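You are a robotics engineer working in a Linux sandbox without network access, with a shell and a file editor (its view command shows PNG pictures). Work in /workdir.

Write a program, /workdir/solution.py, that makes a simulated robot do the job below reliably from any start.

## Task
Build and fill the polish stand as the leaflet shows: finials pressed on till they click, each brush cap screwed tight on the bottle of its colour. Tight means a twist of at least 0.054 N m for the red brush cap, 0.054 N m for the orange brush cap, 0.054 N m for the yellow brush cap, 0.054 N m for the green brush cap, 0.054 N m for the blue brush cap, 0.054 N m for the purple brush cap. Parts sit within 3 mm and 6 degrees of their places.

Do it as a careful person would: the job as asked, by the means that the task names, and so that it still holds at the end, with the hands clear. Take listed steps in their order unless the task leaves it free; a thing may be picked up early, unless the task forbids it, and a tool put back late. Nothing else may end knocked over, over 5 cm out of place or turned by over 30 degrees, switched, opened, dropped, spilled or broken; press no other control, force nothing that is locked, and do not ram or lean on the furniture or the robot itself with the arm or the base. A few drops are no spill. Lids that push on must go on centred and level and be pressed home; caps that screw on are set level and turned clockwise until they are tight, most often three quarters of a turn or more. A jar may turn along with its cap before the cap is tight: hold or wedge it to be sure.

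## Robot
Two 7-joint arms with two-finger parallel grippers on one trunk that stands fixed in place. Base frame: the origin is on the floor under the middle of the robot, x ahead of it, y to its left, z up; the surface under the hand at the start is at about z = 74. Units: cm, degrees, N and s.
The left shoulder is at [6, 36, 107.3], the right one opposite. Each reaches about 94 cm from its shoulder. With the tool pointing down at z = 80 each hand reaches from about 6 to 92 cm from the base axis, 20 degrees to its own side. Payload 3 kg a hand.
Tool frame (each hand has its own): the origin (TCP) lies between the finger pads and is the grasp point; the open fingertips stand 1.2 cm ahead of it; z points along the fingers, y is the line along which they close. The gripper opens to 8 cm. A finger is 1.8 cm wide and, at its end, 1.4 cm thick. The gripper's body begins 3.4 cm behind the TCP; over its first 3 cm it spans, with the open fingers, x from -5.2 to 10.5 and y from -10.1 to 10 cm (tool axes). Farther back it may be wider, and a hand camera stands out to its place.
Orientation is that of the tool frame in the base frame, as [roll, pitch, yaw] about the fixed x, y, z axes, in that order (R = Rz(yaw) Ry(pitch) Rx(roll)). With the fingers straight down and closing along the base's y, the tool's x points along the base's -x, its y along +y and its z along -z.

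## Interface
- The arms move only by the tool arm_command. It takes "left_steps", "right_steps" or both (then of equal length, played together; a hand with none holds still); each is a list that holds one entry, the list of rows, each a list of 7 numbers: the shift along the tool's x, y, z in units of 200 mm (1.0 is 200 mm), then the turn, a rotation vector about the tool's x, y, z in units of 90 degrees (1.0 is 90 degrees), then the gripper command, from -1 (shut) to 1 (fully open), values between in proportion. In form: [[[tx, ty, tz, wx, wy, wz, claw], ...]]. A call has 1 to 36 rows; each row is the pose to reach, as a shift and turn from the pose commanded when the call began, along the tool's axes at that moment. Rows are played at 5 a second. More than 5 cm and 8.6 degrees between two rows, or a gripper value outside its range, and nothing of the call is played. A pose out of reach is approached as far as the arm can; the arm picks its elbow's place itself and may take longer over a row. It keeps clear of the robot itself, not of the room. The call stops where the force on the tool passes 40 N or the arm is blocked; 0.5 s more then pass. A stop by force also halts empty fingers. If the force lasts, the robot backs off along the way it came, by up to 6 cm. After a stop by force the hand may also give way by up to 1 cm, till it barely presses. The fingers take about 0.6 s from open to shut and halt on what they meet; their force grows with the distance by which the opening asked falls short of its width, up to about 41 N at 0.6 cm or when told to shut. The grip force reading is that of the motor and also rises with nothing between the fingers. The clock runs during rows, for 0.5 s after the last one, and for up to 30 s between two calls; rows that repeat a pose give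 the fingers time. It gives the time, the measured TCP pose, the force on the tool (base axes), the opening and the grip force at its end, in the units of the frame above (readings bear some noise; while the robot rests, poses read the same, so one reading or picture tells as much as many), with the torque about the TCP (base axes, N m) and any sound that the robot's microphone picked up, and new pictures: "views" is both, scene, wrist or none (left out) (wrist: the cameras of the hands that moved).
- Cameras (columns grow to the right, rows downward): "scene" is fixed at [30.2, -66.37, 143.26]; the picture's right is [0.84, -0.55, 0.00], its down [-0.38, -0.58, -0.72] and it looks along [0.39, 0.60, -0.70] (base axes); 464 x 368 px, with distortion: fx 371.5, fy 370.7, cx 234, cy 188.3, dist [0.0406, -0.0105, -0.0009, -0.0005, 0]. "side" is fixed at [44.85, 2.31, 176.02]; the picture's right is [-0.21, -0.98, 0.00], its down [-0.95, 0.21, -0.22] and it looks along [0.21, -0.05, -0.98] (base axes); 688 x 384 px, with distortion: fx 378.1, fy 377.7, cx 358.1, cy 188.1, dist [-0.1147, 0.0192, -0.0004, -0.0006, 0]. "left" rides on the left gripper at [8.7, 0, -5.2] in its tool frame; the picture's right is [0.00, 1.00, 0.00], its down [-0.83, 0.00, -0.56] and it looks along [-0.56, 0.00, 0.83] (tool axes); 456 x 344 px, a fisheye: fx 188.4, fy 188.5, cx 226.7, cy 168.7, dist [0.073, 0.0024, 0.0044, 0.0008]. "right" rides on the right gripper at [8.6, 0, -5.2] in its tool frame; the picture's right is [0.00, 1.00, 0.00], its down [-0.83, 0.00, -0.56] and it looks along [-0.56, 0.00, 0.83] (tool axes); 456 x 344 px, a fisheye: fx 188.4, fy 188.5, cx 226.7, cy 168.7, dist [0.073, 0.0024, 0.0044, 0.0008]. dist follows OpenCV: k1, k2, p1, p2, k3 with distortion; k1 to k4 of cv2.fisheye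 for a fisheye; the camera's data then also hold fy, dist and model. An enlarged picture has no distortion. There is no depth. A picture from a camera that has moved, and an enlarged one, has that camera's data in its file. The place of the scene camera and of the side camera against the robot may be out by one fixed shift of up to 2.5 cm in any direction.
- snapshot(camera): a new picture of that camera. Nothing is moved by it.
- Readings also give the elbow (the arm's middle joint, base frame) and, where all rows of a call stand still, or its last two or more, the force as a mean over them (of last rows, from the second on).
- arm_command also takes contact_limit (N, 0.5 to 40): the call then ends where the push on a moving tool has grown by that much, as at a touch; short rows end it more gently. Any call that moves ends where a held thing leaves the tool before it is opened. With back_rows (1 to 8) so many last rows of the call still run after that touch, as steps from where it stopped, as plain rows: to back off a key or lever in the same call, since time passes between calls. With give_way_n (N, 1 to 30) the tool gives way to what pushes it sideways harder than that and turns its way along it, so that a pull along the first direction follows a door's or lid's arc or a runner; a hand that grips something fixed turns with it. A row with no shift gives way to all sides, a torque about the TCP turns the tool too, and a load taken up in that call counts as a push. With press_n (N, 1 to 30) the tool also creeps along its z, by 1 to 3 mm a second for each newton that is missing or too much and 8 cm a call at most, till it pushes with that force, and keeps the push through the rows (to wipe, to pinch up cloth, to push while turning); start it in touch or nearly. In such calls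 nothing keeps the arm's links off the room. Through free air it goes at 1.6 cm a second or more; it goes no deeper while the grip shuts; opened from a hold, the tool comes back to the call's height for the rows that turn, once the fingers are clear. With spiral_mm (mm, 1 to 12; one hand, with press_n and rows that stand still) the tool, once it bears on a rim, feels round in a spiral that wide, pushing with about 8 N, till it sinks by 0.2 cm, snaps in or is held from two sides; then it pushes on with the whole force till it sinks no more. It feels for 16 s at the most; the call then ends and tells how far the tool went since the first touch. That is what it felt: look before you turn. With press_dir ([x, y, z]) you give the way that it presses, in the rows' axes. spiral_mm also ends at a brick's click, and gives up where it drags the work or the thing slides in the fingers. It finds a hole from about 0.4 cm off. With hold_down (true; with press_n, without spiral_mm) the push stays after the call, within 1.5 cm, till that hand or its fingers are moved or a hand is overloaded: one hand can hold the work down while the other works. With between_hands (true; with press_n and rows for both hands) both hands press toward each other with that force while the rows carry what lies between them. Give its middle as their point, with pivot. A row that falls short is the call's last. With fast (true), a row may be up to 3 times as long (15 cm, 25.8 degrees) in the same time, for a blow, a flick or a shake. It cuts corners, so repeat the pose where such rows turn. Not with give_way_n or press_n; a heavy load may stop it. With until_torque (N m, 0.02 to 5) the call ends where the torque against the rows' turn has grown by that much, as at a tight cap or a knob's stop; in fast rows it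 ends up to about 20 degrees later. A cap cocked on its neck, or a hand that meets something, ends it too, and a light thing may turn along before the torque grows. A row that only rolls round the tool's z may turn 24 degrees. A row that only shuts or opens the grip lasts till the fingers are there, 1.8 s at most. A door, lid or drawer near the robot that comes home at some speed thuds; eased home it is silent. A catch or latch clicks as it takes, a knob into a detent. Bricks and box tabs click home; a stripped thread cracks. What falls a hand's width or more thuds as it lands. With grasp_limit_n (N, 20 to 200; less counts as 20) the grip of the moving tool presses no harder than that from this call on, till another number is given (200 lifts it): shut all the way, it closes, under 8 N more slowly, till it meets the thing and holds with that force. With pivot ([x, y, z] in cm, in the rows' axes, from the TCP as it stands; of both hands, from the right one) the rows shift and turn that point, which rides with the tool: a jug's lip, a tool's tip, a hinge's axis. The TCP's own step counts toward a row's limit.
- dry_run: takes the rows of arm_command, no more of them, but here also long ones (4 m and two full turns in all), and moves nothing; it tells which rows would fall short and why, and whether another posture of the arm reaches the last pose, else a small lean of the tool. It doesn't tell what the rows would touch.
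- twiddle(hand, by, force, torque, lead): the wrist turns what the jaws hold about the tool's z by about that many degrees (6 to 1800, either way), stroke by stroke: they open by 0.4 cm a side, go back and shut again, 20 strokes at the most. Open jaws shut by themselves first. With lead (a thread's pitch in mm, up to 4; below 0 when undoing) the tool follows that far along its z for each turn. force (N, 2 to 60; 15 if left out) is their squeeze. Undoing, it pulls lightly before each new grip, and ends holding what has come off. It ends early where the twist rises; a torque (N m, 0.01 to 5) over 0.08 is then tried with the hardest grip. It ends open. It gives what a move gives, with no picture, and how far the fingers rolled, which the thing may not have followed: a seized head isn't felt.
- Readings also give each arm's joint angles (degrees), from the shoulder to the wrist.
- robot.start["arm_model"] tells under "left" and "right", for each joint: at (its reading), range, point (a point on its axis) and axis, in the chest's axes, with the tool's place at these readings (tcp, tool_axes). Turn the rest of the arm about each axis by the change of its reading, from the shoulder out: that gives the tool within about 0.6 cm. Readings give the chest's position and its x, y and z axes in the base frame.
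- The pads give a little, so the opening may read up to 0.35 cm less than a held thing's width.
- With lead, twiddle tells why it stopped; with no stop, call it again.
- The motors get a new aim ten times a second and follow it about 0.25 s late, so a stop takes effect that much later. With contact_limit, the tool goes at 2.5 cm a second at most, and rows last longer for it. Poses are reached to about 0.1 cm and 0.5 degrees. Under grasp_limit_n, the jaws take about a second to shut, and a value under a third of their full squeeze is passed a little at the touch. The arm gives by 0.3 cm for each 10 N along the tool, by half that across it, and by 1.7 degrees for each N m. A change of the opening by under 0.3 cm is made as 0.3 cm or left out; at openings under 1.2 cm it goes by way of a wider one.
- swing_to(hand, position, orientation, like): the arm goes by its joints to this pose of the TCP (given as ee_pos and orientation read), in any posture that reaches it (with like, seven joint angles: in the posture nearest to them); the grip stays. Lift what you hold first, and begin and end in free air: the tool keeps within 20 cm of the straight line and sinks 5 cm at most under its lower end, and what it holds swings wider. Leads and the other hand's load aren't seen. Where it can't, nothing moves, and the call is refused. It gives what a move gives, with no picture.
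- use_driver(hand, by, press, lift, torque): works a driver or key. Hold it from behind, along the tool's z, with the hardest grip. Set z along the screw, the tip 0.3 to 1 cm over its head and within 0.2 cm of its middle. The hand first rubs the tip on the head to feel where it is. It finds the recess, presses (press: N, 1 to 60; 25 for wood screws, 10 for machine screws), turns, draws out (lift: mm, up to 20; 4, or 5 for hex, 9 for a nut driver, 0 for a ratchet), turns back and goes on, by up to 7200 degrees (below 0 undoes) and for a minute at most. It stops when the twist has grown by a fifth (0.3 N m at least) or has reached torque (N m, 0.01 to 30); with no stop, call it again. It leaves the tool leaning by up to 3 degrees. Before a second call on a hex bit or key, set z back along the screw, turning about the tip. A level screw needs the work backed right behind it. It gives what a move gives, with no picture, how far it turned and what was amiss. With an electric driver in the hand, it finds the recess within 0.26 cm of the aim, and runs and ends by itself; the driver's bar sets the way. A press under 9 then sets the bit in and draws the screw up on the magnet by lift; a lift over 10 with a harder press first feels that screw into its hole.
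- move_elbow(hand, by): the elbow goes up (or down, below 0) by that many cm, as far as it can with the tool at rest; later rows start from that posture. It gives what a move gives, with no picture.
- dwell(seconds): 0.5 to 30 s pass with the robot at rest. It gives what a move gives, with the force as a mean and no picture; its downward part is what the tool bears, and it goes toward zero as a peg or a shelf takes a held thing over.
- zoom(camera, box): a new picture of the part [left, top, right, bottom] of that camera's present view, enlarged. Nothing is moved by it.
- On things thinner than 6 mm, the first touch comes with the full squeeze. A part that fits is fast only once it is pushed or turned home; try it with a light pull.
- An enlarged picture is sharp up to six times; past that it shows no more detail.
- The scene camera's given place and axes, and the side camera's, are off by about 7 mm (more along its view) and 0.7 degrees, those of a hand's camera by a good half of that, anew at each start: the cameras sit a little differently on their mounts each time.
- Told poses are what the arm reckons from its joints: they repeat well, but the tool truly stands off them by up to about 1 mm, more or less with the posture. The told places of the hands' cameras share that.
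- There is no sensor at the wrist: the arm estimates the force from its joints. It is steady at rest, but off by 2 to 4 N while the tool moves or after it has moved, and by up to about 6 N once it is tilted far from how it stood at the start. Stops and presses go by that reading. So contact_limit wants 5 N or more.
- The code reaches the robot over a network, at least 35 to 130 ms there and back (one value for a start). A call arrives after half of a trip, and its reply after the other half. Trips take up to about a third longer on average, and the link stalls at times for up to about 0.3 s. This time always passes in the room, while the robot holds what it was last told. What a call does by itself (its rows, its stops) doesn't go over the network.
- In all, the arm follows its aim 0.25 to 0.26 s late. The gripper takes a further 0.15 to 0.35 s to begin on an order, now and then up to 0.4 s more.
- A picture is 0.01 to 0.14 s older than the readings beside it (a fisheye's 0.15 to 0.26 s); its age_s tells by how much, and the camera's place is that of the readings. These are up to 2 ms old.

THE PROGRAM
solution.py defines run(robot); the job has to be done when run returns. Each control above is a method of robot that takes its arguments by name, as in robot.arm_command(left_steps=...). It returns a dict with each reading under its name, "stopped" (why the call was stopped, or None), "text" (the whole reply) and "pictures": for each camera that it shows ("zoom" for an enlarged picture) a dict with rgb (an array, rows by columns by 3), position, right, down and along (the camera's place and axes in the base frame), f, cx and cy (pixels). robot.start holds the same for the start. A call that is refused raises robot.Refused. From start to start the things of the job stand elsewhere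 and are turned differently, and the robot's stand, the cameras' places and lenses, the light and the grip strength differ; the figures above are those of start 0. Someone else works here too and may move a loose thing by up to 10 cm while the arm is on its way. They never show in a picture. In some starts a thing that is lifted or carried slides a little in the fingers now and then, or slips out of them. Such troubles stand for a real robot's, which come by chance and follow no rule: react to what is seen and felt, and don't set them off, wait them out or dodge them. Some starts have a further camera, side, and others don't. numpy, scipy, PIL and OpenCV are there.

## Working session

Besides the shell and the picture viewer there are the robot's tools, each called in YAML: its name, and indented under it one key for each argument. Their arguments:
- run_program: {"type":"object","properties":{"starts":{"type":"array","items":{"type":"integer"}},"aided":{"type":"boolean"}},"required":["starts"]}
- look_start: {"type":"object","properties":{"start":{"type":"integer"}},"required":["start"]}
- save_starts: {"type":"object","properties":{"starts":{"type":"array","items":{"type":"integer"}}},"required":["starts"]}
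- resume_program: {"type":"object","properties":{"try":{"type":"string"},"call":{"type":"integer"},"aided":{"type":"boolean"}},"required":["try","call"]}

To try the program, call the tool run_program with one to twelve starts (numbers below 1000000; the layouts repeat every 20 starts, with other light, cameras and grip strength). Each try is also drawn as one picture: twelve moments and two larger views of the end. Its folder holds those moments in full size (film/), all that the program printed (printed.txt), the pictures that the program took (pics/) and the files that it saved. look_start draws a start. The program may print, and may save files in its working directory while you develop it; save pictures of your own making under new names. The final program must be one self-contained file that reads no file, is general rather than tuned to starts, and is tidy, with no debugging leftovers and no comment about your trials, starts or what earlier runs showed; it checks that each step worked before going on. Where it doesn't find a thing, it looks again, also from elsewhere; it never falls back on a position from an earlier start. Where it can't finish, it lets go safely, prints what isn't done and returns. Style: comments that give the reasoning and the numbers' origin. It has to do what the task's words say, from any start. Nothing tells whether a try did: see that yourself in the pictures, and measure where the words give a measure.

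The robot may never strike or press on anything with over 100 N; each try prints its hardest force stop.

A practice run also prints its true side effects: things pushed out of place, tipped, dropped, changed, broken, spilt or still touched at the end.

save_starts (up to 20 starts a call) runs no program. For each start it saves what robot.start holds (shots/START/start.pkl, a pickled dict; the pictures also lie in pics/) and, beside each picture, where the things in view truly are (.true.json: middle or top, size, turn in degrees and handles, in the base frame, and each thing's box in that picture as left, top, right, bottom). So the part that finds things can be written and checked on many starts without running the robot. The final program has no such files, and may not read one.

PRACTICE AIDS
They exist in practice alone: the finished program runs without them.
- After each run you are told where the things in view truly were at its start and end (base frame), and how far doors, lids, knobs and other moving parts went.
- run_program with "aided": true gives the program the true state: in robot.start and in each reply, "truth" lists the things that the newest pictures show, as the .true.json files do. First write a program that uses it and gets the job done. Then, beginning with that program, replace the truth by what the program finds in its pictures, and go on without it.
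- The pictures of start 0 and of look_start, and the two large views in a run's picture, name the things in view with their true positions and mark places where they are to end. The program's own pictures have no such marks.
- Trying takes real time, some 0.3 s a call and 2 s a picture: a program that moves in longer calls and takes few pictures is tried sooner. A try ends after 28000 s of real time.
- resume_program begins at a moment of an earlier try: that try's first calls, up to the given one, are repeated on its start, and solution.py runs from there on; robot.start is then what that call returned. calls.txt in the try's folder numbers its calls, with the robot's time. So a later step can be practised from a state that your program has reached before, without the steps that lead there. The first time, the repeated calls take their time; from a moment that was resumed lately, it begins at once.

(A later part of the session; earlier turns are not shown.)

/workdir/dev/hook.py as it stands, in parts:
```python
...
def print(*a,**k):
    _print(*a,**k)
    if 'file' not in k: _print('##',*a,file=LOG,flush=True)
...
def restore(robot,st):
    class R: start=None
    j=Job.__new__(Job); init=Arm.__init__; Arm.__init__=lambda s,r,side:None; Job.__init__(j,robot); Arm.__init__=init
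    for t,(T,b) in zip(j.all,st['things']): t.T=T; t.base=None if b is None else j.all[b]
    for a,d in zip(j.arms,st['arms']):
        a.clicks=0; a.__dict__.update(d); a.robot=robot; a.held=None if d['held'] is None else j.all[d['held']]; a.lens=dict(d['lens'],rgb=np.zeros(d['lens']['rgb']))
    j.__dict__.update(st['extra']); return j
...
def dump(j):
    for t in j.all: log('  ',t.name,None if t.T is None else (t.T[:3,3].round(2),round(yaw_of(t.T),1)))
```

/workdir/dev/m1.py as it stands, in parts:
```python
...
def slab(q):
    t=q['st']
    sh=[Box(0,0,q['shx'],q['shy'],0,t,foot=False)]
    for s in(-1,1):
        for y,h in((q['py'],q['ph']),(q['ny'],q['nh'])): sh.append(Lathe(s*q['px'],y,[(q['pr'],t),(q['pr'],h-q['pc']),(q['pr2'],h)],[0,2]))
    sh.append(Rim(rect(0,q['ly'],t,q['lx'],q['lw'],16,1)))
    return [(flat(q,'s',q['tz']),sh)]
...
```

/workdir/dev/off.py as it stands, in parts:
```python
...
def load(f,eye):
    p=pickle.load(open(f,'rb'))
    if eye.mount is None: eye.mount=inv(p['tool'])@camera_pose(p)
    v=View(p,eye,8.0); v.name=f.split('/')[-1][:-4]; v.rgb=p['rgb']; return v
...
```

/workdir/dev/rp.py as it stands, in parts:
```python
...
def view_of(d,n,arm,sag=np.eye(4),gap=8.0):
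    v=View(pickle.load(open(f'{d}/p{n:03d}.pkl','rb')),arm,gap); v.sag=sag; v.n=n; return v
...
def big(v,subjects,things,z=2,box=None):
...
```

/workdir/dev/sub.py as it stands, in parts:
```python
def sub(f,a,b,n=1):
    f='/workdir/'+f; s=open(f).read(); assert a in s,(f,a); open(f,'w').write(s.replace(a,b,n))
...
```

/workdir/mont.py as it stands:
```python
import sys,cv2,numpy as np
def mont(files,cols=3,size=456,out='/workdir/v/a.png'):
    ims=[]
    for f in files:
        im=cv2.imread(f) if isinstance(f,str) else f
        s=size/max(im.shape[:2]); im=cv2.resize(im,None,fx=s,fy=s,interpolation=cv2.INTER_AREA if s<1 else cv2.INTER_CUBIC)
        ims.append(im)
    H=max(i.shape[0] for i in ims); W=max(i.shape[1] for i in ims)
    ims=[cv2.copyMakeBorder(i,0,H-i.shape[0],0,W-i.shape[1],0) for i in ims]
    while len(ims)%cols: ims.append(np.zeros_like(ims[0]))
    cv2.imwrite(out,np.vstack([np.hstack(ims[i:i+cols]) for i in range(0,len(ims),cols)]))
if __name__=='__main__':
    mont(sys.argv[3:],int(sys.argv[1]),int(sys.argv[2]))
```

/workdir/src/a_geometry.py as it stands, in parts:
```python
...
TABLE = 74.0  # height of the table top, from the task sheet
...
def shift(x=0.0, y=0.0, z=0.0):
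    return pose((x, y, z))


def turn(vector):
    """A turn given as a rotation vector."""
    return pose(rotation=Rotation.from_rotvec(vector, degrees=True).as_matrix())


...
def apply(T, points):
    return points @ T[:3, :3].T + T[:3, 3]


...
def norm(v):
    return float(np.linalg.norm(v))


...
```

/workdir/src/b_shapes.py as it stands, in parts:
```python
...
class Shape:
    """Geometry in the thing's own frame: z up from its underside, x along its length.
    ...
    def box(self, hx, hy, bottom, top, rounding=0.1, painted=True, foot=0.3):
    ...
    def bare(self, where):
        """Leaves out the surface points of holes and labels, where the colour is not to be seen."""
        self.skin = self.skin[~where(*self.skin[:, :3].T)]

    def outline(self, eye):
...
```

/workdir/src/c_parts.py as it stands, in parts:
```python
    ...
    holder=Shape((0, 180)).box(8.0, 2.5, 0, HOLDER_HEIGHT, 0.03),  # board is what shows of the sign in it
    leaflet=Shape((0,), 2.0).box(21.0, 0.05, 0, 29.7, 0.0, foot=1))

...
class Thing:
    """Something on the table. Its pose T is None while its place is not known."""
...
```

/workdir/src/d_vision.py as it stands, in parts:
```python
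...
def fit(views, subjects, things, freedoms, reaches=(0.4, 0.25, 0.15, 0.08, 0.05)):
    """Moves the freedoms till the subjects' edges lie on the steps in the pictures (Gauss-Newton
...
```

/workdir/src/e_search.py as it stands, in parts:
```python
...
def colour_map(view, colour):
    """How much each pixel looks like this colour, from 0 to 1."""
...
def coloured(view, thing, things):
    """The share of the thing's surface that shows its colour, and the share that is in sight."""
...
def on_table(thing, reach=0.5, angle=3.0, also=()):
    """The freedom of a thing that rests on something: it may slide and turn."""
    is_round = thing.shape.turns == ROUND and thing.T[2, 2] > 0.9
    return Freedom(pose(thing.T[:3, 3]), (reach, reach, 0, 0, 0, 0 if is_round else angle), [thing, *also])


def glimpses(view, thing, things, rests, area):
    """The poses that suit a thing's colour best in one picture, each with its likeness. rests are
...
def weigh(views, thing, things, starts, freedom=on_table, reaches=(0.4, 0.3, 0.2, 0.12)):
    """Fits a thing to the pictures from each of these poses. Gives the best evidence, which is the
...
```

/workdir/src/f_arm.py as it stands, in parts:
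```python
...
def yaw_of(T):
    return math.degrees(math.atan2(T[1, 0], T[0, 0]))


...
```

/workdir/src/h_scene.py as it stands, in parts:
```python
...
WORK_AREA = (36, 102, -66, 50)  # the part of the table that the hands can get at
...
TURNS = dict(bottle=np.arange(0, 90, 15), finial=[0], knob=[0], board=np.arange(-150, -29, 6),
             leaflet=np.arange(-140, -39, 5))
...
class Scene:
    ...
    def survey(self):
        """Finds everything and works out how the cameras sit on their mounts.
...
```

View /workdir/v/a.png

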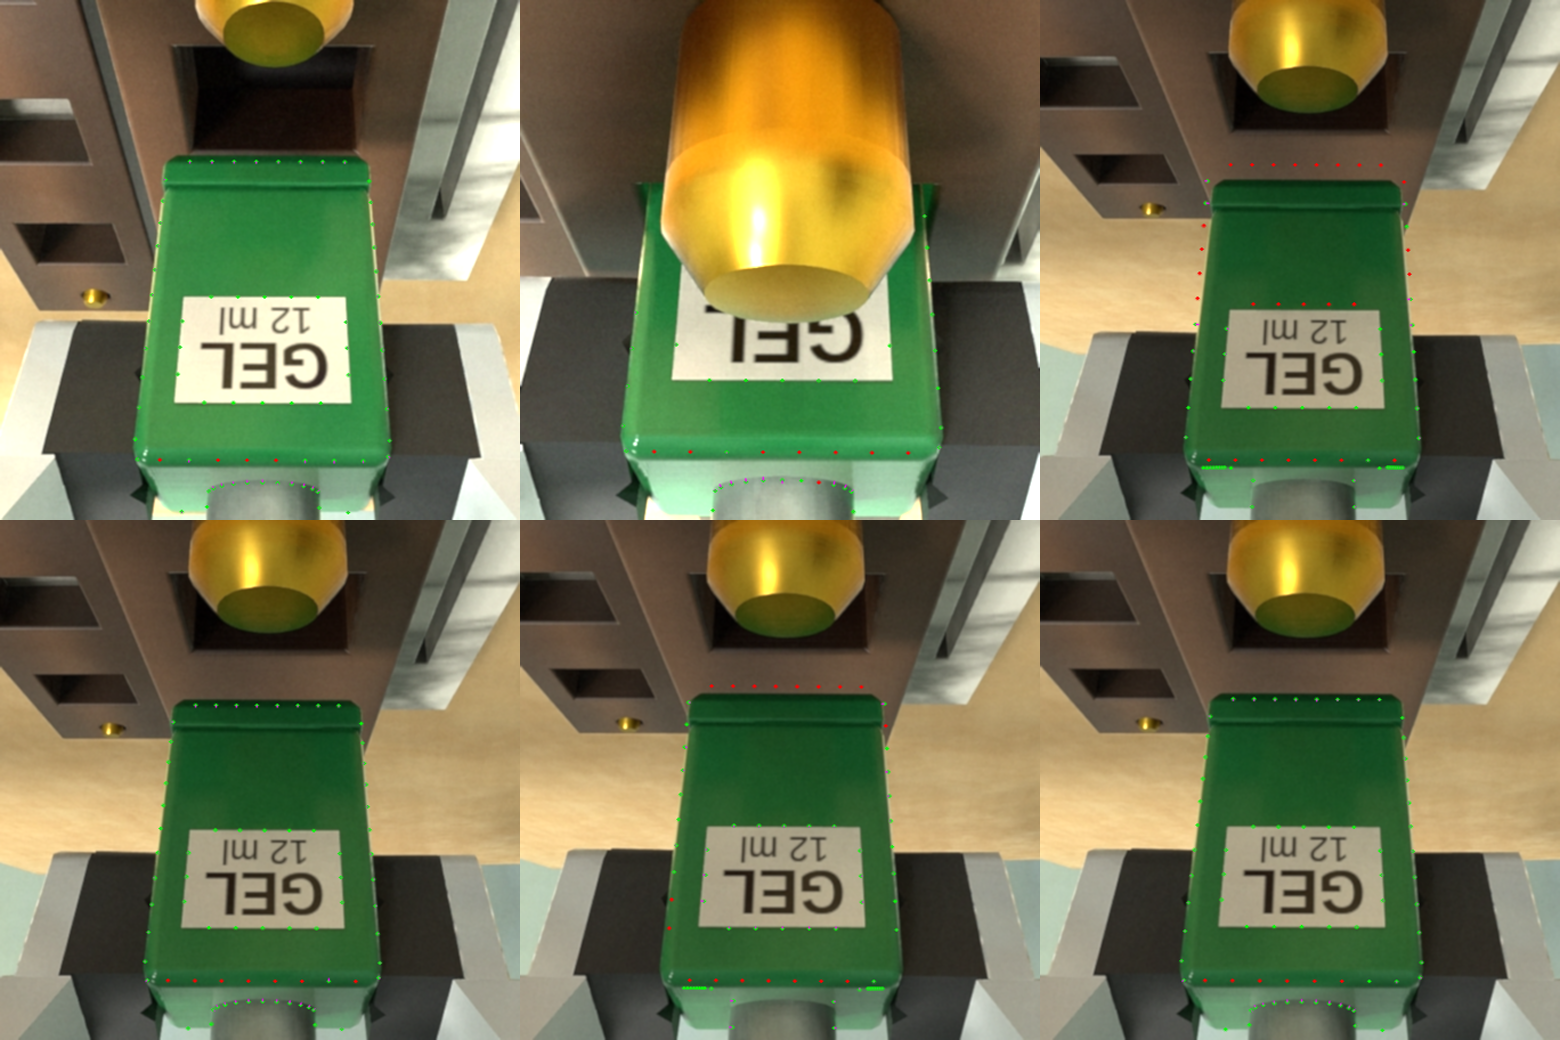

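```bash
cd /workdir && head -32 runs/037_start128/log.txt | cut -c1-110; cat > /tmp/a.py <<'EOF'
exec(open('/workdir/dev/rp.py').read())
D='runs/037_start128'
j=restore(None,pickle.load(open(D+'/st_00.pkl','rb')))
def side(n):
    p=pickle.load(open(f'{D}/p{n:03d}.pkl','rb')); return p
ims=[]
arms={1:j.right,2:j.right,7:j.left,8:j.left,9:j.left}
views=[view_of(D,n,a) for n,a in arms.items()]
t=Thing('leaflet','white'); rest=shift(z=TABLE+0.3)@turn(-30*X)
for v in views:
    g=glimpses(v,t,[j.slab],[(rest,TURNS['leaflet'])],WORK_AREA)
    for s,T in g:
        e,U=weigh(views,t,[j.slab],[T]); print(v.n,'%.2f'%s,T[:2,3],'%.0f'%yaw_of(T),'->','%.2f'%e,U[:2,3],'%.0f'%yaw_of(U))
    ims.append(big(v,[j.leaflet],[j.leaflet],1)); 
for v in views: ims.append(cv2.cvtColor((colour_map(v,'white')*255).astype(np.uint8),cv2.COLOR_GRAY2BGR))
mont(ims,5,310)
EOF
python3 /tmp/a.py
```

```text
1 4 l  15  [57.01, 62.0, 105.03] [180.0, 0.0, -180.0] F [-0.5, -0.9, -1.4] g 8.0 0.1 
2 6 r  8  [57.67, -50.04, 107.05] [180.0, 0.0, 180.0] F [1.0, -0.7, -0.4] g 8.0 0.0 
4 8 r  10  [57.69, -23.96, 107.06] [180.0, 0.0, 180.0] F [0.5, -3.4, -1.2] g 8.0 0.0 
6 11 r  6  [56.36, -27.63, 96.02] [180.0, 0.0, 180.0] F [0.5, 0.2, -0.2] g 8.0 0.1 
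8 14 r  10  [49.62, -37.7, 97.76] [180.0, 15.1, -145.3] F [-0.7, 0.2, -0.1] g 8.0 0.1 
10 17 r  13  [64.04, -33.62, 96.42] [179.9, -5.1, -90.0] F [-0.7, 0.1, -0.2] g 8.0 0.1 
12 22 r  20  [64.13, -29.43, 97.2] [-180.0, -21.9, 128.3] F [0.7, -4.2, -0.7] g 8.0 0.1 
13 24 r  7  [64.26, -28.58, 97.28] [-179.9, -24.9, 100.1] F [0.5, -0.2, 1.1] g 8.0 0.2 
  > slab 0.92 0.39
15 29 r  17  [56.96, -61.97, 104.97] [-179.9, -0.2, 180.0] F [1.8, 0.3, -0.4] g 8.0 0.1 
16 32 l  12  [57.66, 27.97, 106.99] [180.0, 0.0, -180.0] F [0.8, 1.4, -1.2] g 8.0 0.1 
18 36 l  13  [57.7, -11.92, 106.98] [180.0, 0.0, -180.0] F [0.6, -0.8, -0.8] g 8.0 0.1 
20 38 l  7  [67.98, 0.0, 107.0] [-179.9, 25.1, -180.0] F [1.8, -0.8, -0.8] g 8.0 0.0 
22 69 l  17  [60.89, -0.9, 96.31] [179.8, -24.7, -119.8] F [-0.1, -1.0, -2.1] g 8.0 0.0 
24 73 l  18  [43.89, 4.31, 96.75] [179.9, 14.7, 159.8] F [1.0, 0.6, -1.6] g 8.0 0.1 
26 77 l  16  [61.51, 4.16, 96.0] [180.0, -5.2, 80.3] F [0.3, -1.1, -0.7] g 8.0 0.0 
== saved 00 call 27
==== STEP riser cpu 36
   slab (array([ 64.14, -27.94,  74.  ]), -66.2)
   leaflet (array([100.58,  57.96,  74.3 ]), -134.3)
   sign (array([ 94.94, -17.89,  74.4 ]), -111.0)
   holder (array([ 95.15, -17.95,  74.  ]), -111.3)
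   riser (array([ 83.33, -51.76,  74.  ]), -93.0)
   well bar (array([ 56.41, -59.29,  74.  ]), -91.7)
   well bar (array([ 70.21, -56.29,  74.  ]), -70.8)
   red bottle (array([53.92, -3.6 , 74.  ]), 22.7)
   orange bottle (array([ 58.51, -10.24,  74.  ]), -8.1)
   yellow bottle (array([66.12,  0.31, 74.  ]), 28.7)
   green bottle (array([63.16, 10.78, 74.  ]), 33.2)
   blue bottle (array([54.21,  1.55, 74.  ]), 13.3)
   purple bottle (array([67.2 , -9.41, 74.  ]), 66.3)
   red cap (array([74.65,  7.8 , 77.4 ]), -0.0)
1 0.83 [ 89.  -53.5] -87 -> 0.83 [ 89.09 -53.63] -87
1 0.66 [100.   -25.33] -143 -> 0.40 [100.36 -25.32] -144
1 0.69 [ 89.5 -65. ] -80 -> 0.47 [ 89.64 -64.97] -82
2 0.74 [ 86.   -46.17] -88 -> 0.40 [ 85.84 -46.29] -89
2 0.69 [ 90. -60.] -87 -> 0.66 [ 89.39 -59.83] -87
2 0.63 [100.5  -48.67] -45 -> 0.60 [100.33 -48.81] -45
7 0.52 [48.5 58.5] -102 -> 0.34 [48.28 58.54] -101
7 0.61 [100.   57.5] -138 -> 0.69 [99.6 57.8] -135
7 0.57 [101.    30.67] -52 -> 0.40 [100.97  29.98] -52
8 0.66 [ 91.   -50.17] -68 -> 0.54 [ 91.17 -50.46] -69
8 0.56 [107.5    9.33] -128 -> 0.39 [107.86   9.15] -129
8 0.54 [ 89.5 -56.5] -87 -> 0.71 [ 89.2  -56.34] -87
9 0.48 [104.  42.] -62 -> 0.55 [104.96  41.98] -65
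9 0.44 [115.5  -50.67] -103 -> 0.67 [115.71 -50.42] -102
9 0.41 [111.5  -39.33] -138 -> 0.63 [111.73 -39.03] -138
```

View /workdir/v/a.png

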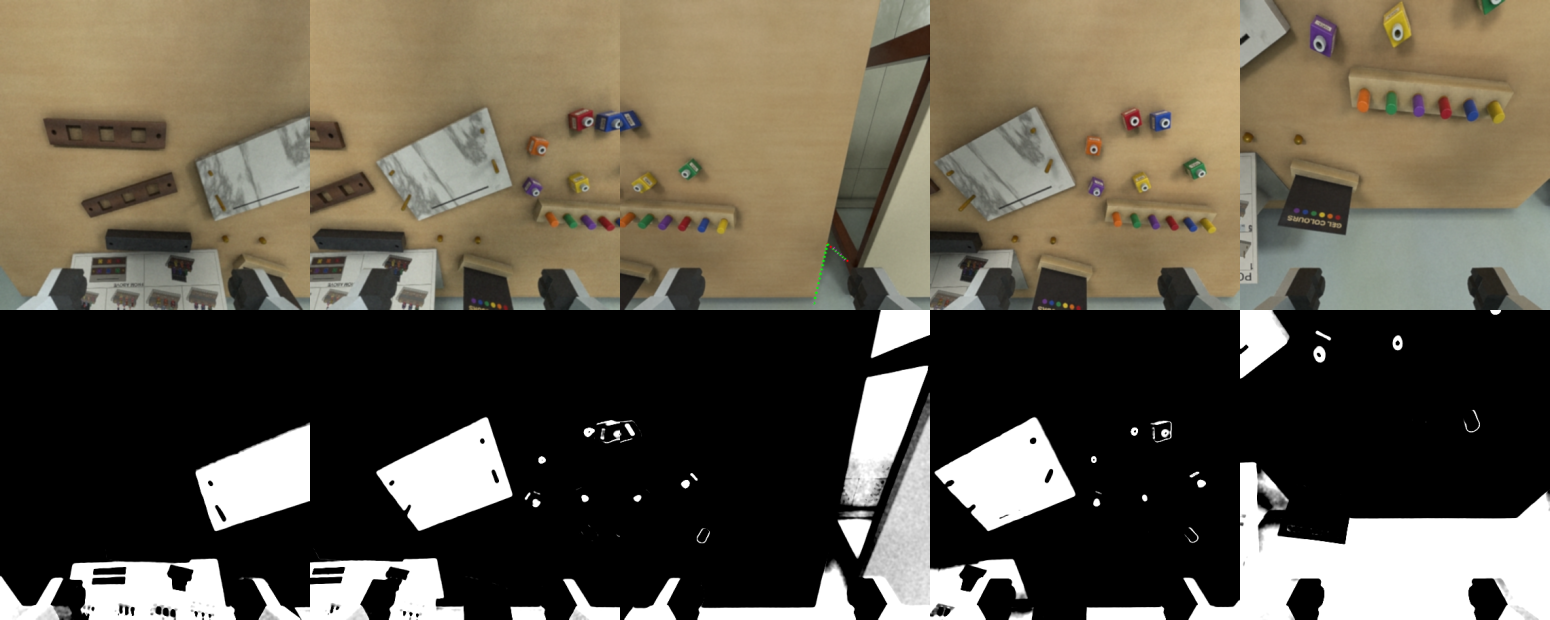

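```bash
cd /workdir && cat > dev/resurvey.py <<'EOF'
"replays the survey from a run's saved pictures"
exec(open('/workdir/dev/rp.py').read())
note=lambda *a: None
class Stop(Exception): pass
def resurvey(D,only=None):
    j=restore(None,pickle.load(open(D+'/st_00.pkl','rb'))); true=[t.T for t in j.all]
    for t in j.all: t.T=t.base=None
    for a in j.arms: a.error=np.eye(4); a.sag=np.eye(4)
    n=[0]
    def nxt(arm): n[0]+=1; return view_of(D,n[0],arm)
    j.overlook=lambda arm,*a: nxt(arm); j.circle=lambda arm,p,st:[nxt(arm) for _ in st]
    if only:
        def fi(views,thing):
            if thing is j.leaflet: only(j,views); raise Stop
        j.find_in=fi
    try: j.survey()
    except Stop: pass
    return j,true
def show(j,views):
    t=Thing('leaflet','white'); rest=shift(z=TABLE+0.3)@turn(-30*X)
    c=[(s,T,v.n) for v in views for s,T in glimpses(v,t,[j.slab],[(rest,TURNS['leaflet'])],WORK_AREA)]
    for s,T,n in sorted(c,key=lambda c:-c[0])[:8]:
        e,U=weigh(views,t,[j.slab],[T]); u=Thing('leaflet','white',T=U)
        sup=fit(views,[u],[j.slab,u],[on_table(u)],(0.12,))[u]
        print('  ',n,'%.2f'%s,T[:2,3],'%.0f'%yaw_of(T),'->','%.2f'%e,U[:2,3],'%.0f'%yaw_of(U),np.array(sup),np.array([coloured(v,u,[j.slab,u]) for v in views]).T[1])
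if __name__=='__main__':
    for D in sys.argv[1:]: print(D); resurvey('runs/'+D,show)
EOF
python3 dev/resurvey.py 037_start128 033_start108 037_start122 037_start113 032_start50
```

```text
037_start128
   1 0.78 [ 87.   -50.67] -92 -> 0.49 [ 87.   -50.62] -93 [  0.27 171.5 ] [0.45 0.29 0.   0.15 0.21]
   2 0.74 [ 86.   -46.17] -88 -> 0.41 [ 85.79 -46.19] -89 [  0.25 188.  ] [0.45 0.38 0.   0.22 0.28]
   2 0.70 [ 90. -59.] -87 -> 0.60 [ 89.65 -58.81] -86 [  0.47 111.2 ] [0.38 0.23 0.   0.1  0.  ]
   1 0.68 [ 91.5 -54.5] -70 -> 0.60 [ 91.48 -54.43] -71 [  0.41 149.6 ] [0.41 0.28 0.   0.14 0.08]
   1 0.66 [ 97.5  -24.33] -140 -> 0.38 [ 97.31 -24.12] -140 [  0.27 213.5 ] [0.26 0.34 0.02 0.27 0.6 ]
   8 0.64 [ 90.5  -48.67] -68 -> 0.51 [ 90.43 -48.63] -69 [  0.35 208.2 ] [0.42 0.31 0.   0.22 0.24]
   2 0.64 [100.   -47.67] -42 -> 0.55 [ 99.92 -47.63] -41 [  0.26 179.1 ] [0.3  0.25 0.   0.05 0.81]
   7 0.61 [101.   57.5] -138 -> 0.76 [100.73  57.84] -135 [ 0.86 29.2 ] [0.   0.   0.16 0.   0.  ]
033_start108
   1 0.89 [ 89.   -53.67] -87 -> 0.83 [ 89.27 -54.16] -87 [  0.84 163.3 ] [0.4  0.27 0.   0.16 0.12]
   2 0.79 [ 89.5  -51.67] -88 -> 0.64 [ 89.65 -51.8 ] -90 [  0.41 166.3 ] [0.38 0.28 0.   0.15 0.21]
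   2 0.76 [ 86.   -45.17] -88 -> 0.42 [ 86.15 -45.41] -89 [  0.26 192.1 ] [0.43 0.38 0.   0.24 0.28]
   2 0.72 [ 90.  -65.5] -72 -> 0.47 [ 89.7  -65.41] -74 [  0.28 119.9 ] [0.34 0.21 0.   0.12 0.  ]
   8 0.68 [ 88.   -48.17] -73 -> 0.43 [ 88.08 -48.34] -73 [  0.25 208.2 ] [0.43 0.39 0.   0.26 0.22]
   8 0.68 [ 91.  -56.5] -48 -> 0.46 [ 90.83 -56.48] -48 [  0.33 156.5 ] [0.45 0.34 0.   0.33 0.  ]
   1 0.66 [ 99.   -23.33] -137 -> 0.37 [ 98.34 -23.2 ] -135 [  0.24 214.5 ] [0.21 0.3  0.04 0.25 0.66]
   7 0.65 [42.5 57. ] -72 -> 0.41 [42.8  57.54] -74 [ 0.22 48.4 ] [0.   0.   0.25 0.   0.  ]
037_start122
   1 0.84 [ 88.   -33.83] -78 -> 0.90 [ 87.31 -33.54] -79 [  0.92 219.7 ] [0.38 0.4  0.   0.29 0.56]
   2 0.78 [ 86.   -31.83] -82 -> 0.62 [ 86.43 -32.05] -81 [  0.47 231.2 ] [0.38 0.43 0.02 0.31 0.58]
   1 0.72 [92. -6.] -137 -> 0.48 [92.09 -6.2 ] -137 [  0.33 234.8 ] [0.42 0.38 0.09 0.38 0.92]
   8 0.68 [ 94.   -26.83] -37 -> 0.55 [ 94.26 -26.86] -36 [  0.33 233.8 ] [0.22 0.4  0.   0.3  0.88]
   8 0.67 [ 86.   -27.83] -83 -> 0.55 [ 85.86 -27.65] -82 [  0.42 241.3 ] [0.34 0.46 0.09 0.35 0.67]
   2 0.64 [ 84. -15.] -120 -> 0.43 [ 84.16 -14.89] -121 [  0.25 223.9 ] [0.35 0.48 0.08 0.44 0.72]
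   2 0.64 [ 90.   -47.67] -80 -> 0.65 [ 90.03 -47.55] -79 [  0.57 176.7 ] [0.39 0.32 0.   0.12 0.28]
   7 0.62 [108.5   33.17] -103 -> 0.48 [108.76  34.01] -102 [  0.15 173.  ] [0.   0.03 0.14 0.06 0.86]
037_start113
   2 0.84 [ 87.   -40.17] -82 -> 0.63 [ 87.03 -40.33] -81 [  0.51 199.7 ] [0.41 0.38 0.   0.15 0.4 ]
   1 0.83 [ 88.   -42.17] -77 -> 0.92 [ 87.67 -41.9 ] -78 [  0.98 195.7 ] [0.4  0.36 0.   0.15 0.37]
   2 0.71 [ 91. -56.] -78 -> 0.70 [ 90.7  -55.91] -78 [  0.66 140.4 ] [0.4  0.25 0.   0.1  0.08]
   1 0.70 [ 90.5 -56.5] -68 -> 0.48 [ 90.39 -56.43] -69 [  0.33 119.8 ] [0.42 0.26 0.   0.11 0.  ]
   1 0.69 [ 93. -15.] -142 -> 0.44 [ 93.43 -15.18] -142 [  0.28 249.3 ] [0.27 0.45 0.05 0.31 0.74]
   8 0.68 [ 81.5  -34.83] -93 -> 0.35 [ 81.37 -35.04] -93 [  0.17 221.8 ] [0.48 0.49 0.   0.23 0.41]
   2 0.67 [ 83.5  -35.33] -77 -> 0.42 [ 83.61 -35.3 ] -76 [  0.27 218.3 ] [0.45 0.46 0.   0.28 0.49]
   7 0.64 [112.    32.67] -90 -> 0.81 [112.36  33.16] -90 [  0.64 151.4 ] [0.   0.02 0.12 0.04 0.74]
032_start50Traceback (most recent call last):
  File "/workdir/dev/resurvey.py", line 27, in <module>
    for D in sys.argv[1:]: print(D); resurvey('runs/'+D,show)
                                     ~~~~~~~~^^^^^^^^^^^^^^^^
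  File "/workdir/dev/resurvey.py", line 6, in resurvey
    j=restore(None,pickle.load(open(D+'/st_00.pkl','rb'))); true=[t.T for t in j.all]
                               ~~~~^^^^^^^^^^^^^^^^^^^^^
FileNotFoundError: [Errno 2] No such file or directory: 'runs/032_start50/st_00.pkl'
```

```bash
cd /workdir && cat > /tmp/a.py <<'EOF'
exec(open('/workdir/dev/resurvey.py').read().replace("__name__=='__main__'","False"))
out={}
def keep(D):
    def f(j,views): out[D]=(j.slab.T,[(v.n,v.eye.side,v.eye.error) for v in views])
    return f
for D in sorted(glob.glob('runs/033*')+glob.glob('runs/037*')):
    resurvey(D,keep(D))
pickle.dump(out,open('dev/lfcases.pkl','wb'))
EOF
time python3 /tmp/a.py
cat > dev/lf2.py <<'EOF'
exec(open('/workdir/dev/rp.py').read())
note=lambda *a: None
C=pickle.load(open('dev/lfcases.pkl','rb'))
k=int(sys.argv[1])
for D,(S,vs) in list(C.items())[k::2]:
    j=restore(None,pickle.load(open(D+'/st_00.pkl','rb'))); true=j.leaflet.T if '128' not in D else shift(89.1,-53.4,74.3)
    j.slab.T=S; views=[]
    for n,side,err in vs: a=getattr(j,side); a.error=err; views.append(view_of(D,n,a))
    t0=time.time()
    t=Thing('leaflet','white'); rest=shift(z=TABLE+0.3)@turn(-30*X)
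    c=[(s,T,v.n) for v in views for s,T in glimpses(v,t,[j.slab],[(rest,TURNS['leaflet'])],WORK_AREA)]
    good,bad=[],[]
    for s,T,n in sorted(c,key=lambda c:-c[0])[:8]:
        e,U=weigh(views,t,[j.slab],[T])
        d=apply(inv(true),U[:3,3])
        (good if norm((U-true)[:3,3])<2.5 else bad).append((round(e+s/3,2),round(e,2),round(float(s),2),*np.round(U[:2,3]),round(yaw_of(U))))
    f=lambda l:[tuple(map(float,x)) for x in sorted(l)[::-1]]
    print(D[-8:],'good',[x[:3] for x in f(good)],'bad',f(bad)[:1],'%.0fs'%(time.time()-t0),flush=True)
EOF
python3 dev/lf2.py 0 > /tmp/l0 & python3 dev/lf2.py 1 > /tmp/l1; wait; cat /tmp/l0 /tmp/l1
```

```text
start100 good [(1.2, 0.91, 0.88), (1.02, 0.74, 0.84), (0.81, 0.56, 0.75)] bad [(0.91, 0.69, 0.64, 112.0, 51.0, -86.0)] 2s
start102 good [(1.01, 0.73, 0.84), (0.77, 0.54, 0.69)] bad [(0.84, 0.58, 0.76, 86.0, -32.0, -77.0)] 2s
start104 good [(1.22, 0.92, 0.89), (1.07, 0.79, 0.86), (0.88, 0.6, 0.85)] bad [(0.78, 0.49, 0.89, 94.0, -65.0, -41.0)] 2s
start106 good [(1.13, 0.84, 0.87), (1.11, 0.82, 0.86)] bad [(1.02, 0.79, 0.71, 91.0, -16.0, -98.0)] 1s
start108 good [(1.13, 0.83, 0.89), (0.9, 0.64, 0.79)] bad [(0.71, 0.47, 0.72, 90.0, -65.0, -74.0)] 2s
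start110 good [(0.99, 0.69, 0.9), (0.97, 0.69, 0.85)] bad [(0.96, 0.73, 0.71, 89.0, -26.0, -79.0)] 2s
start112 good [(1.22, 0.93, 0.86), (1.22, 0.93, 0.85)] bad [(1.11, 0.88, 0.7, 112.0, 46.0, -90.0)] 1s
start114 good [(1.18, 0.91, 0.82), (0.75, 0.53, 0.67)] bad [(0.84, 0.6, 0.73, 99.0, -28.0, -47.0)] 2s
start116 good [(1.21, 0.94, 0.82), (1.1, 0.82, 0.85), (1.02, 0.75, 0.82)] bad [(0.83, 0.6, 0.71, 87.0, -22.0, -97.0)] 2s
start118 good [(1.2, 0.9, 0.9), (1.17, 0.88, 0.86), (0.86, 0.6, 0.76)] bad [(0.81, 0.58, 0.69, 89.0, -42.0, -78.0)] 2s
start120 good [(1.21, 0.92, 0.87), (1.16, 0.87, 0.86)] bad [(1.05, 0.82, 0.67, 112.0, 48.0, -90.0)] 1s
start128 good [] bad [(0.97, 0.76, 0.61, 101.0, 58.0, -135.0)] 1s
start101 good [(1.2, 0.91, 0.86), (1.06, 0.79, 0.81)] bad [(0.77, 0.52, 0.76, 85.0, -36.0, -95.0)] 2s
start103 good [(1.03, 0.74, 0.87), (0.86, 0.57, 0.86)] bad [(0.8, 0.53, 0.81, 90.0, -39.0, -80.0)] 2s
start105 good [(1.2, 0.91, 0.88), (1.2, 0.91, 0.88), (1.17, 0.91, 0.77)] bad [(1.08, 0.85, 0.69, 112.0, 48.0, -90.0)] 2s
start107 good [(1.2, 0.92, 0.86), (1.07, 0.79, 0.84), (0.92, 0.64, 0.83)] bad [(0.93, 0.71, 0.66, 112.0, 24.0, -90.0)] 2s
start109 good [(1.2, 0.92, 0.83), (1.18, 0.91, 0.81), (0.74, 0.51, 0.7)] bad [(0.92, 0.7, 0.66, 91.0, -52.0, -89.0)] 1s
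start111 good [(1.2, 0.9, 0.89), (1.18, 0.9, 0.85), (0.85, 0.59, 0.8)] bad [(0.93, 0.67, 0.75, 90.0, -14.0, -95.0)] 2s
start113 good [(1.2, 0.92, 0.83), (0.91, 0.63, 0.84)] bad [(1.03, 0.81, 0.64, 112.0, 33.0, -90.0)] 2s
start115 good [(1.21, 0.92, 0.87), (1.21, 0.92, 0.87)] bad [(0.93, 0.71, 0.64, 90.0, -38.0, -90.0)] 1s
start117 good [(1.17, 0.89, 0.86), (1.16, 0.89, 0.82), (0.88, 0.61, 0.81)] bad [(1.06, 0.83, 0.67, 112.0, 51.0, -90.0)] 2s
start119 good [(1.19, 0.91, 0.84), (1.18, 0.91, 0.81)] bad [(0.88, 0.67, 0.63, 91.0, -46.0, -80.0)] 2s
start122 good [(1.18, 0.9, 0.84), (0.88, 0.62, 0.78)] bad [(0.86, 0.65, 0.64, 90.0, -48.0, -79.0)] 2s
start130 good [(1.18, 0.9, 0.84), (0.99, 0.71, 0.84)] bad [(0.88, 0.63, 0.74, 88.0, -23.0, -77.0)] 2s
real	0m43.657s
user	0m43.355s
sys	0m0.300s
```

```bash
cd /workdir && cat > /tmp/e.py <<'EOF'
exec(open('/workdir/dev/sub.py').read())
sub('b_shapes','''        """Leaves out the surface points of holes and labels, where the colour is not to be seen."""
        self.skin = self.skin[~where(*self.skin[:, :3].T)]
''','''        """Marks the surface points of holes, labels and print, where the colour is not to be seen."""
        self.skin[where(*self.skin[:, :3].T), 6] = -1
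        return self
''')
sub('c_parts','''    leaflet=Shape((0,), 2.0).box(21.0, 0.05, 0, 29.7, 0.0, foot=1))''','''    leaflet=Shape((0,), 1.5).box(21.0, 0.05, 0, 29.7, 0.0, foot=1).bare(lambda x, y, z: (abs(x) < 20) & (z > 1)))''')
EOF
cat dev/sub.py; python3 /tmp/e.py; python3 dev/lf2.py 0 > /tmp/l0 & python3 dev/lf2.py 1 > /tmp/l1; wait; cat /tmp/l0 /tmp/l1
```

```text
def sub(f,a,b,n=1):
    f='/workdir/'+f; s=open(f).read(); assert a in s,(f,a); open(f,'w').write(s.replace(a,b,n))
def between(f,a,b,new):
    f='/workdir/'+f; s=open(f).read(); i=s.index(a); k=s.index(b,i) if b else len(s); open(f,'w').write(s[:i]+new+s[k:])
start100 good [(1.2, 0.91, 0.88), (1.02, 0.74, 0.84), (0.81, 0.56, 0.75)] bad [(0.91, 0.69, 0.64, 112.0, 51.0, -86.0)] 1s
start102 good [(1.01, 0.73, 0.84), (0.77, 0.54, 0.69)] bad [(0.84, 0.58, 0.76, 86.0, -32.0, -77.0)] 1s
start104 good [(1.22, 0.92, 0.89), (1.07, 0.79, 0.86), (0.88, 0.6, 0.85)] bad [(0.78, 0.49, 0.89, 94.0, -65.0, -41.0)] 2s
start106 good [(1.13, 0.84, 0.87), (1.11, 0.82, 0.86)] bad [(1.02, 0.79, 0.71, 91.0, -16.0, -98.0)] 1s
start108 good [(1.13, 0.83, 0.89), (0.9, 0.64, 0.79)] bad [(0.71, 0.47, 0.72, 90.0, -65.0, -74.0)] 2s
start110 good [(0.99, 0.69, 0.9), (0.97, 0.69, 0.85)] bad [(0.96, 0.73, 0.71, 89.0, -26.0, -79.0)] 2s
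start112 good [(1.22, 0.93, 0.86), (1.22, 0.93, 0.85)] bad [(1.11, 0.88, 0.7, 112.0, 46.0, -90.0)] 1s
start114 good [(1.18, 0.91, 0.82), (0.75, 0.53, 0.67)] bad [(0.84, 0.6, 0.73, 99.0, -28.0, -47.0)] 2s
start116 good [(1.21, 0.94, 0.82), (1.1, 0.82, 0.85), (1.02, 0.75, 0.82)] bad [(0.83, 0.6, 0.71, 87.0, -22.0, -97.0)] 2s
start118 good [(1.2, 0.9, 0.9), (1.17, 0.88, 0.86), (0.86, 0.6, 0.76)] bad [(0.81, 0.58, 0.69, 89.0, -42.0, -78.0)] 2s
start120 good [(1.21, 0.92, 0.87), (1.16, 0.87, 0.86)] bad [(1.05, 0.82, 0.67, 112.0, 48.0, -90.0)] 1s
start128 good [] bad [(0.97, 0.76, 0.61, 101.0, 58.0, -135.0)] 2s
start101 good [(1.2, 0.91, 0.86), (1.06, 0.79, 0.81)] bad [(0.77, 0.52, 0.76, 85.0, -36.0, -95.0)] 1s
start103 good [(1.03, 0.74, 0.87), (0.86, 0.57, 0.86)] bad [(0.8, 0.53, 0.81, 90.0, -39.0, -80.0)] 1s
start105 good [(1.2, 0.91, 0.88), (1.2, 0.91, 0.88), (1.17, 0.91, 0.77)] bad [(1.08, 0.85, 0.69, 112.0, 48.0, -90.0)] 2s
start107 good [(1.2, 0.92, 0.86), (1.07, 0.79, 0.84), (0.92, 0.64, 0.83)] bad [(0.93, 0.71, 0.66, 112.0, 24.0, -90.0)] 2s
start109 good [(1.2, 0.92, 0.83), (1.18, 0.91, 0.81), (0.74, 0.51, 0.7)] bad [(0.92, 0.7, 0.66, 91.0, -52.0, -89.0)] 1s
start111 good [(1.2, 0.9, 0.89), (1.18, 0.9, 0.85), (0.85, 0.59, 0.8)] bad [(0.93, 0.67, 0.75, 90.0, -14.0, -95.0)] 2s
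start113 good [(1.2, 0.92, 0.83), (0.91, 0.63, 0.84)] bad [(1.03, 0.81, 0.64, 112.0, 33.0, -90.0)] 1s
start115 good [(1.21, 0.92, 0.87), (1.21, 0.92, 0.87)] bad [(0.93, 0.71, 0.64, 90.0, -38.0, -90.0)] 2s
start117 good [(1.17, 0.89, 0.86), (1.16, 0.89, 0.82), (0.88, 0.61, 0.81)] bad [(1.06, 0.83, 0.67, 112.0, 51.0, -90.0)] 2s
start119 good [(1.19, 0.91, 0.84), (1.18, 0.91, 0.81)] bad [(0.88, 0.67, 0.63, 91.0, -46.0, -80.0)] 2s
start122 good [(1.18, 0.9, 0.84), (0.88, 0.62, 0.78)] bad [(0.86, 0.65, 0.64, 90.0, -48.0, -79.0)] 2s
start130 good [(1.18, 0.9, 0.84), (0.99, 0.71, 0.84)] bad [(0.88, 0.63, 0.74, 88.0, -23.0, -77.0)] 2sTraceback (most recent call last):
  File "/tmp/e.py", line 2, in <module>
    sub('b_shapes','''        """Leaves out the surface points of holes and labels, where the colour is not to be seen."""
    ~~~^^^^^^^^^^^^^^^^^^^^^^^^^^^^^^^^^^^^^^^^^^^^^^^^^^^^^^^^^^^^^^^^^^^^^^^^^^^^^^^^^^^^^^^^^^^^^^^^^^^^^^^^^^^^^^^^^^^
            self.skin = self.skin[~where(*self.skin[:, :3].T)]
            ^^^^^^^^^^^^^^^^^^^^^^^^^^^^^^^^^^^^^^^^^^^^^^^^^^
    ...<2 lines>...
            return self
            ^^^^^^^^^^^
    ''')
    ^^^^
  File "<string>", line 2, in sub
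FileNotFoundError: [Errno 2] No such file or directory: '/workdir/b_shapes'
```

```bash
cd /workdir && cat > dev/sub.py <<'EOF'
import glob as _g
def _f(f): return _g.glob(f'/workdir/src/{f}_*.py')[0] if len(f)==1 else '/workdir/'+f
def sub(f,a,b,n=1):
    f=_f(f); s=open(f).read(); assert a in s,(f,a); open(f,'w').write(s.replace(a,b,n))
def between(f,a,b,new):
    f=_f(f); s=open(f).read(); i=s.index(a); k=s.index(b,i) if b else len(s); open(f,'w').write(s[:i]+new+s[k:])
EOF
sed -i "s/'b_shapes'/'b'/; s/'c_parts'/'c'/" /tmp/e.py; python3 /tmp/e.py; python3 dev/lf2.py 0 > /tmp/l0 & python3 dev/lf2.py 1 > /tmp/l1; wait; cat /tmp/l0 /tmp/l1
```

```text
start100 good [(1.28, 0.96, 0.97), (1.27, 0.96, 0.92), (1.24, 0.96, 0.84), (1.15, 0.96, 0.57)] bad [(1.02, 0.81, 0.63, 112.0, 50.0, -90.0)] 2s
start102 good [(1.3, 0.98, 0.96), (1.3, 0.98, 0.96), (1.24, 0.98, 0.79)] bad [(0.95, 0.7, 0.73, 112.0, -0.0, -90.0)] 2s
start104 good [(1.3, 0.98, 0.97), (1.3, 0.98, 0.96), (1.1, 0.8, 0.92)] bad [(1.06, 0.77, 0.89, 112.0, 13.0, -90.0)] 2s
start106 good [(1.32, 1.0, 0.96), (1.32, 1.0, 0.95), (1.18, 0.84, 1.0)] bad [(0.89, 0.69, 0.63, 91.0, -13.0, -98.0)] 2s
start108 good [(1.16, 0.85, 0.91), (1.13, 0.85, 0.84), (1.02, 0.77, 0.75)] bad [(1.0, 0.77, 0.68, 112.0, 14.0, -90.0)] 2s
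start110 good [(1.31, 0.97, 1.0), (1.25, 0.93, 0.97), (1.23, 0.97, 0.77), (1.17, 0.93, 0.72)] bad [(1.03, 0.76, 0.8, 88.0, -23.0, -79.0)] 2s
start112 good [(1.3, 0.99, 0.93), (1.3, 0.99, 0.93), (1.26, 0.99, 0.83)] bad [(1.12, 0.83, 0.86, 112.0, 43.0, -90.0)] 2s
start114 good [(1.3, 0.98, 0.96), (1.29, 0.98, 0.94), (1.26, 0.98, 0.85)] bad [(0.93, 0.69, 0.7, 112.0, 0.0, -90.0)] 2s
start116 good [(1.33, 1.0, 1.0), (1.32, 1.0, 0.98), (1.32, 1.0, 0.97)] bad [(1.05, 0.76, 0.86, 112.0, 41.0, -90.0)] 2s
start118 good [(1.29, 0.96, 0.98), (1.28, 0.96, 0.96), (0.94, 0.68, 0.78)] bad [(0.89, 0.63, 0.76, 90.0, -45.0, -81.0)] 2s
start120 good [(1.3, 0.98, 0.96), (1.29, 0.98, 0.93), (1.16, 0.88, 0.83)] bad [(1.07, 0.79, 0.86, 112.0, 44.0, -90.0)] 2s
start128 good [(1.06, 0.77, 0.86), (1.05, 0.77, 0.83), (0.89, 0.65, 0.73)] bad [(0.96, 0.75, 0.63, 112.0, 25.0, -90.0)] 2s
start101 good [(1.28, 0.97, 0.93), (1.28, 0.97, 0.93), (1.25, 0.97, 0.83)] bad [(1.06, 0.77, 0.87, 112.0, 13.0, -90.0)] 2s
start103 good [(1.09, 0.75, 1.0), (1.02, 0.71, 0.95)] bad [(0.98, 0.68, 0.91, 90.0, -31.0, -87.0)] 2s
start105 good [(1.3, 0.96, 1.0), (1.28, 0.96, 0.96), (1.27, 0.96, 0.93), (1.04, 0.82, 0.66)] bad [(1.0, 0.8, 0.6, 112.0, 55.0, -90.0)] 2s
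start107 good [(1.29, 0.97, 0.96), (1.28, 0.97, 0.93), (1.27, 0.97, 0.92)] bad [(1.06, 0.76, 0.9, 112.0, 43.0, -90.0)] 2s
start109 good [(1.29, 0.97, 0.96), (1.28, 0.97, 0.93), (1.24, 0.97, 0.79)] bad [(0.87, 0.65, 0.65, 91.0, -58.0, -89.0)] 2s
start111 good [(1.27, 0.94, 0.99), (1.25, 0.94, 0.94), (1.25, 0.94, 0.94), (0.81, 0.62, 0.58)] bad [(0.77, 0.58, 0.57, 90.0, -15.0, -95.0)] 2s
start113 good [(1.31, 0.99, 0.96), (1.3, 0.99, 0.92), (1.26, 0.99, 0.8)] bad [(1.07, 0.77, 0.92, 112.0, 43.0, -90.0)] 2s
start115 good [(1.31, 0.98, 0.98), (1.3, 0.98, 0.96), (1.29, 0.98, 0.93), (1.04, 0.84, 0.61)] bad [(0.89, 0.63, 0.8, 90.0, -42.0, -90.0)] 2s
start117 good [(1.25, 0.93, 0.97), (1.25, 0.93, 0.95), (1.24, 0.93, 0.94)] bad [(1.01, 0.81, 0.6, 112.0, 55.0, -90.0)] 2s
start119 good [(1.29, 0.97, 0.96), (1.29, 0.97, 0.96), (0.89, 0.65, 0.71)] bad [(0.94, 0.69, 0.75, 90.0, -42.0, -80.0)] 2s
start122 good [(1.3, 0.96, 1.0), (1.28, 0.96, 0.96), (0.96, 0.73, 0.7)] bad [(0.96, 0.72, 0.74, 89.0, -40.0, -79.0)] 2s
start130 good [(1.3, 0.97, 1.0), (1.29, 0.97, 0.96), (1.2, 0.95, 0.75), (1.13, 0.95, 0.53), (1.03, 0.81, 0.66)] bad [(0.94, 0.73, 0.62, 90.0, -30.0, -79.0)] 2s
```

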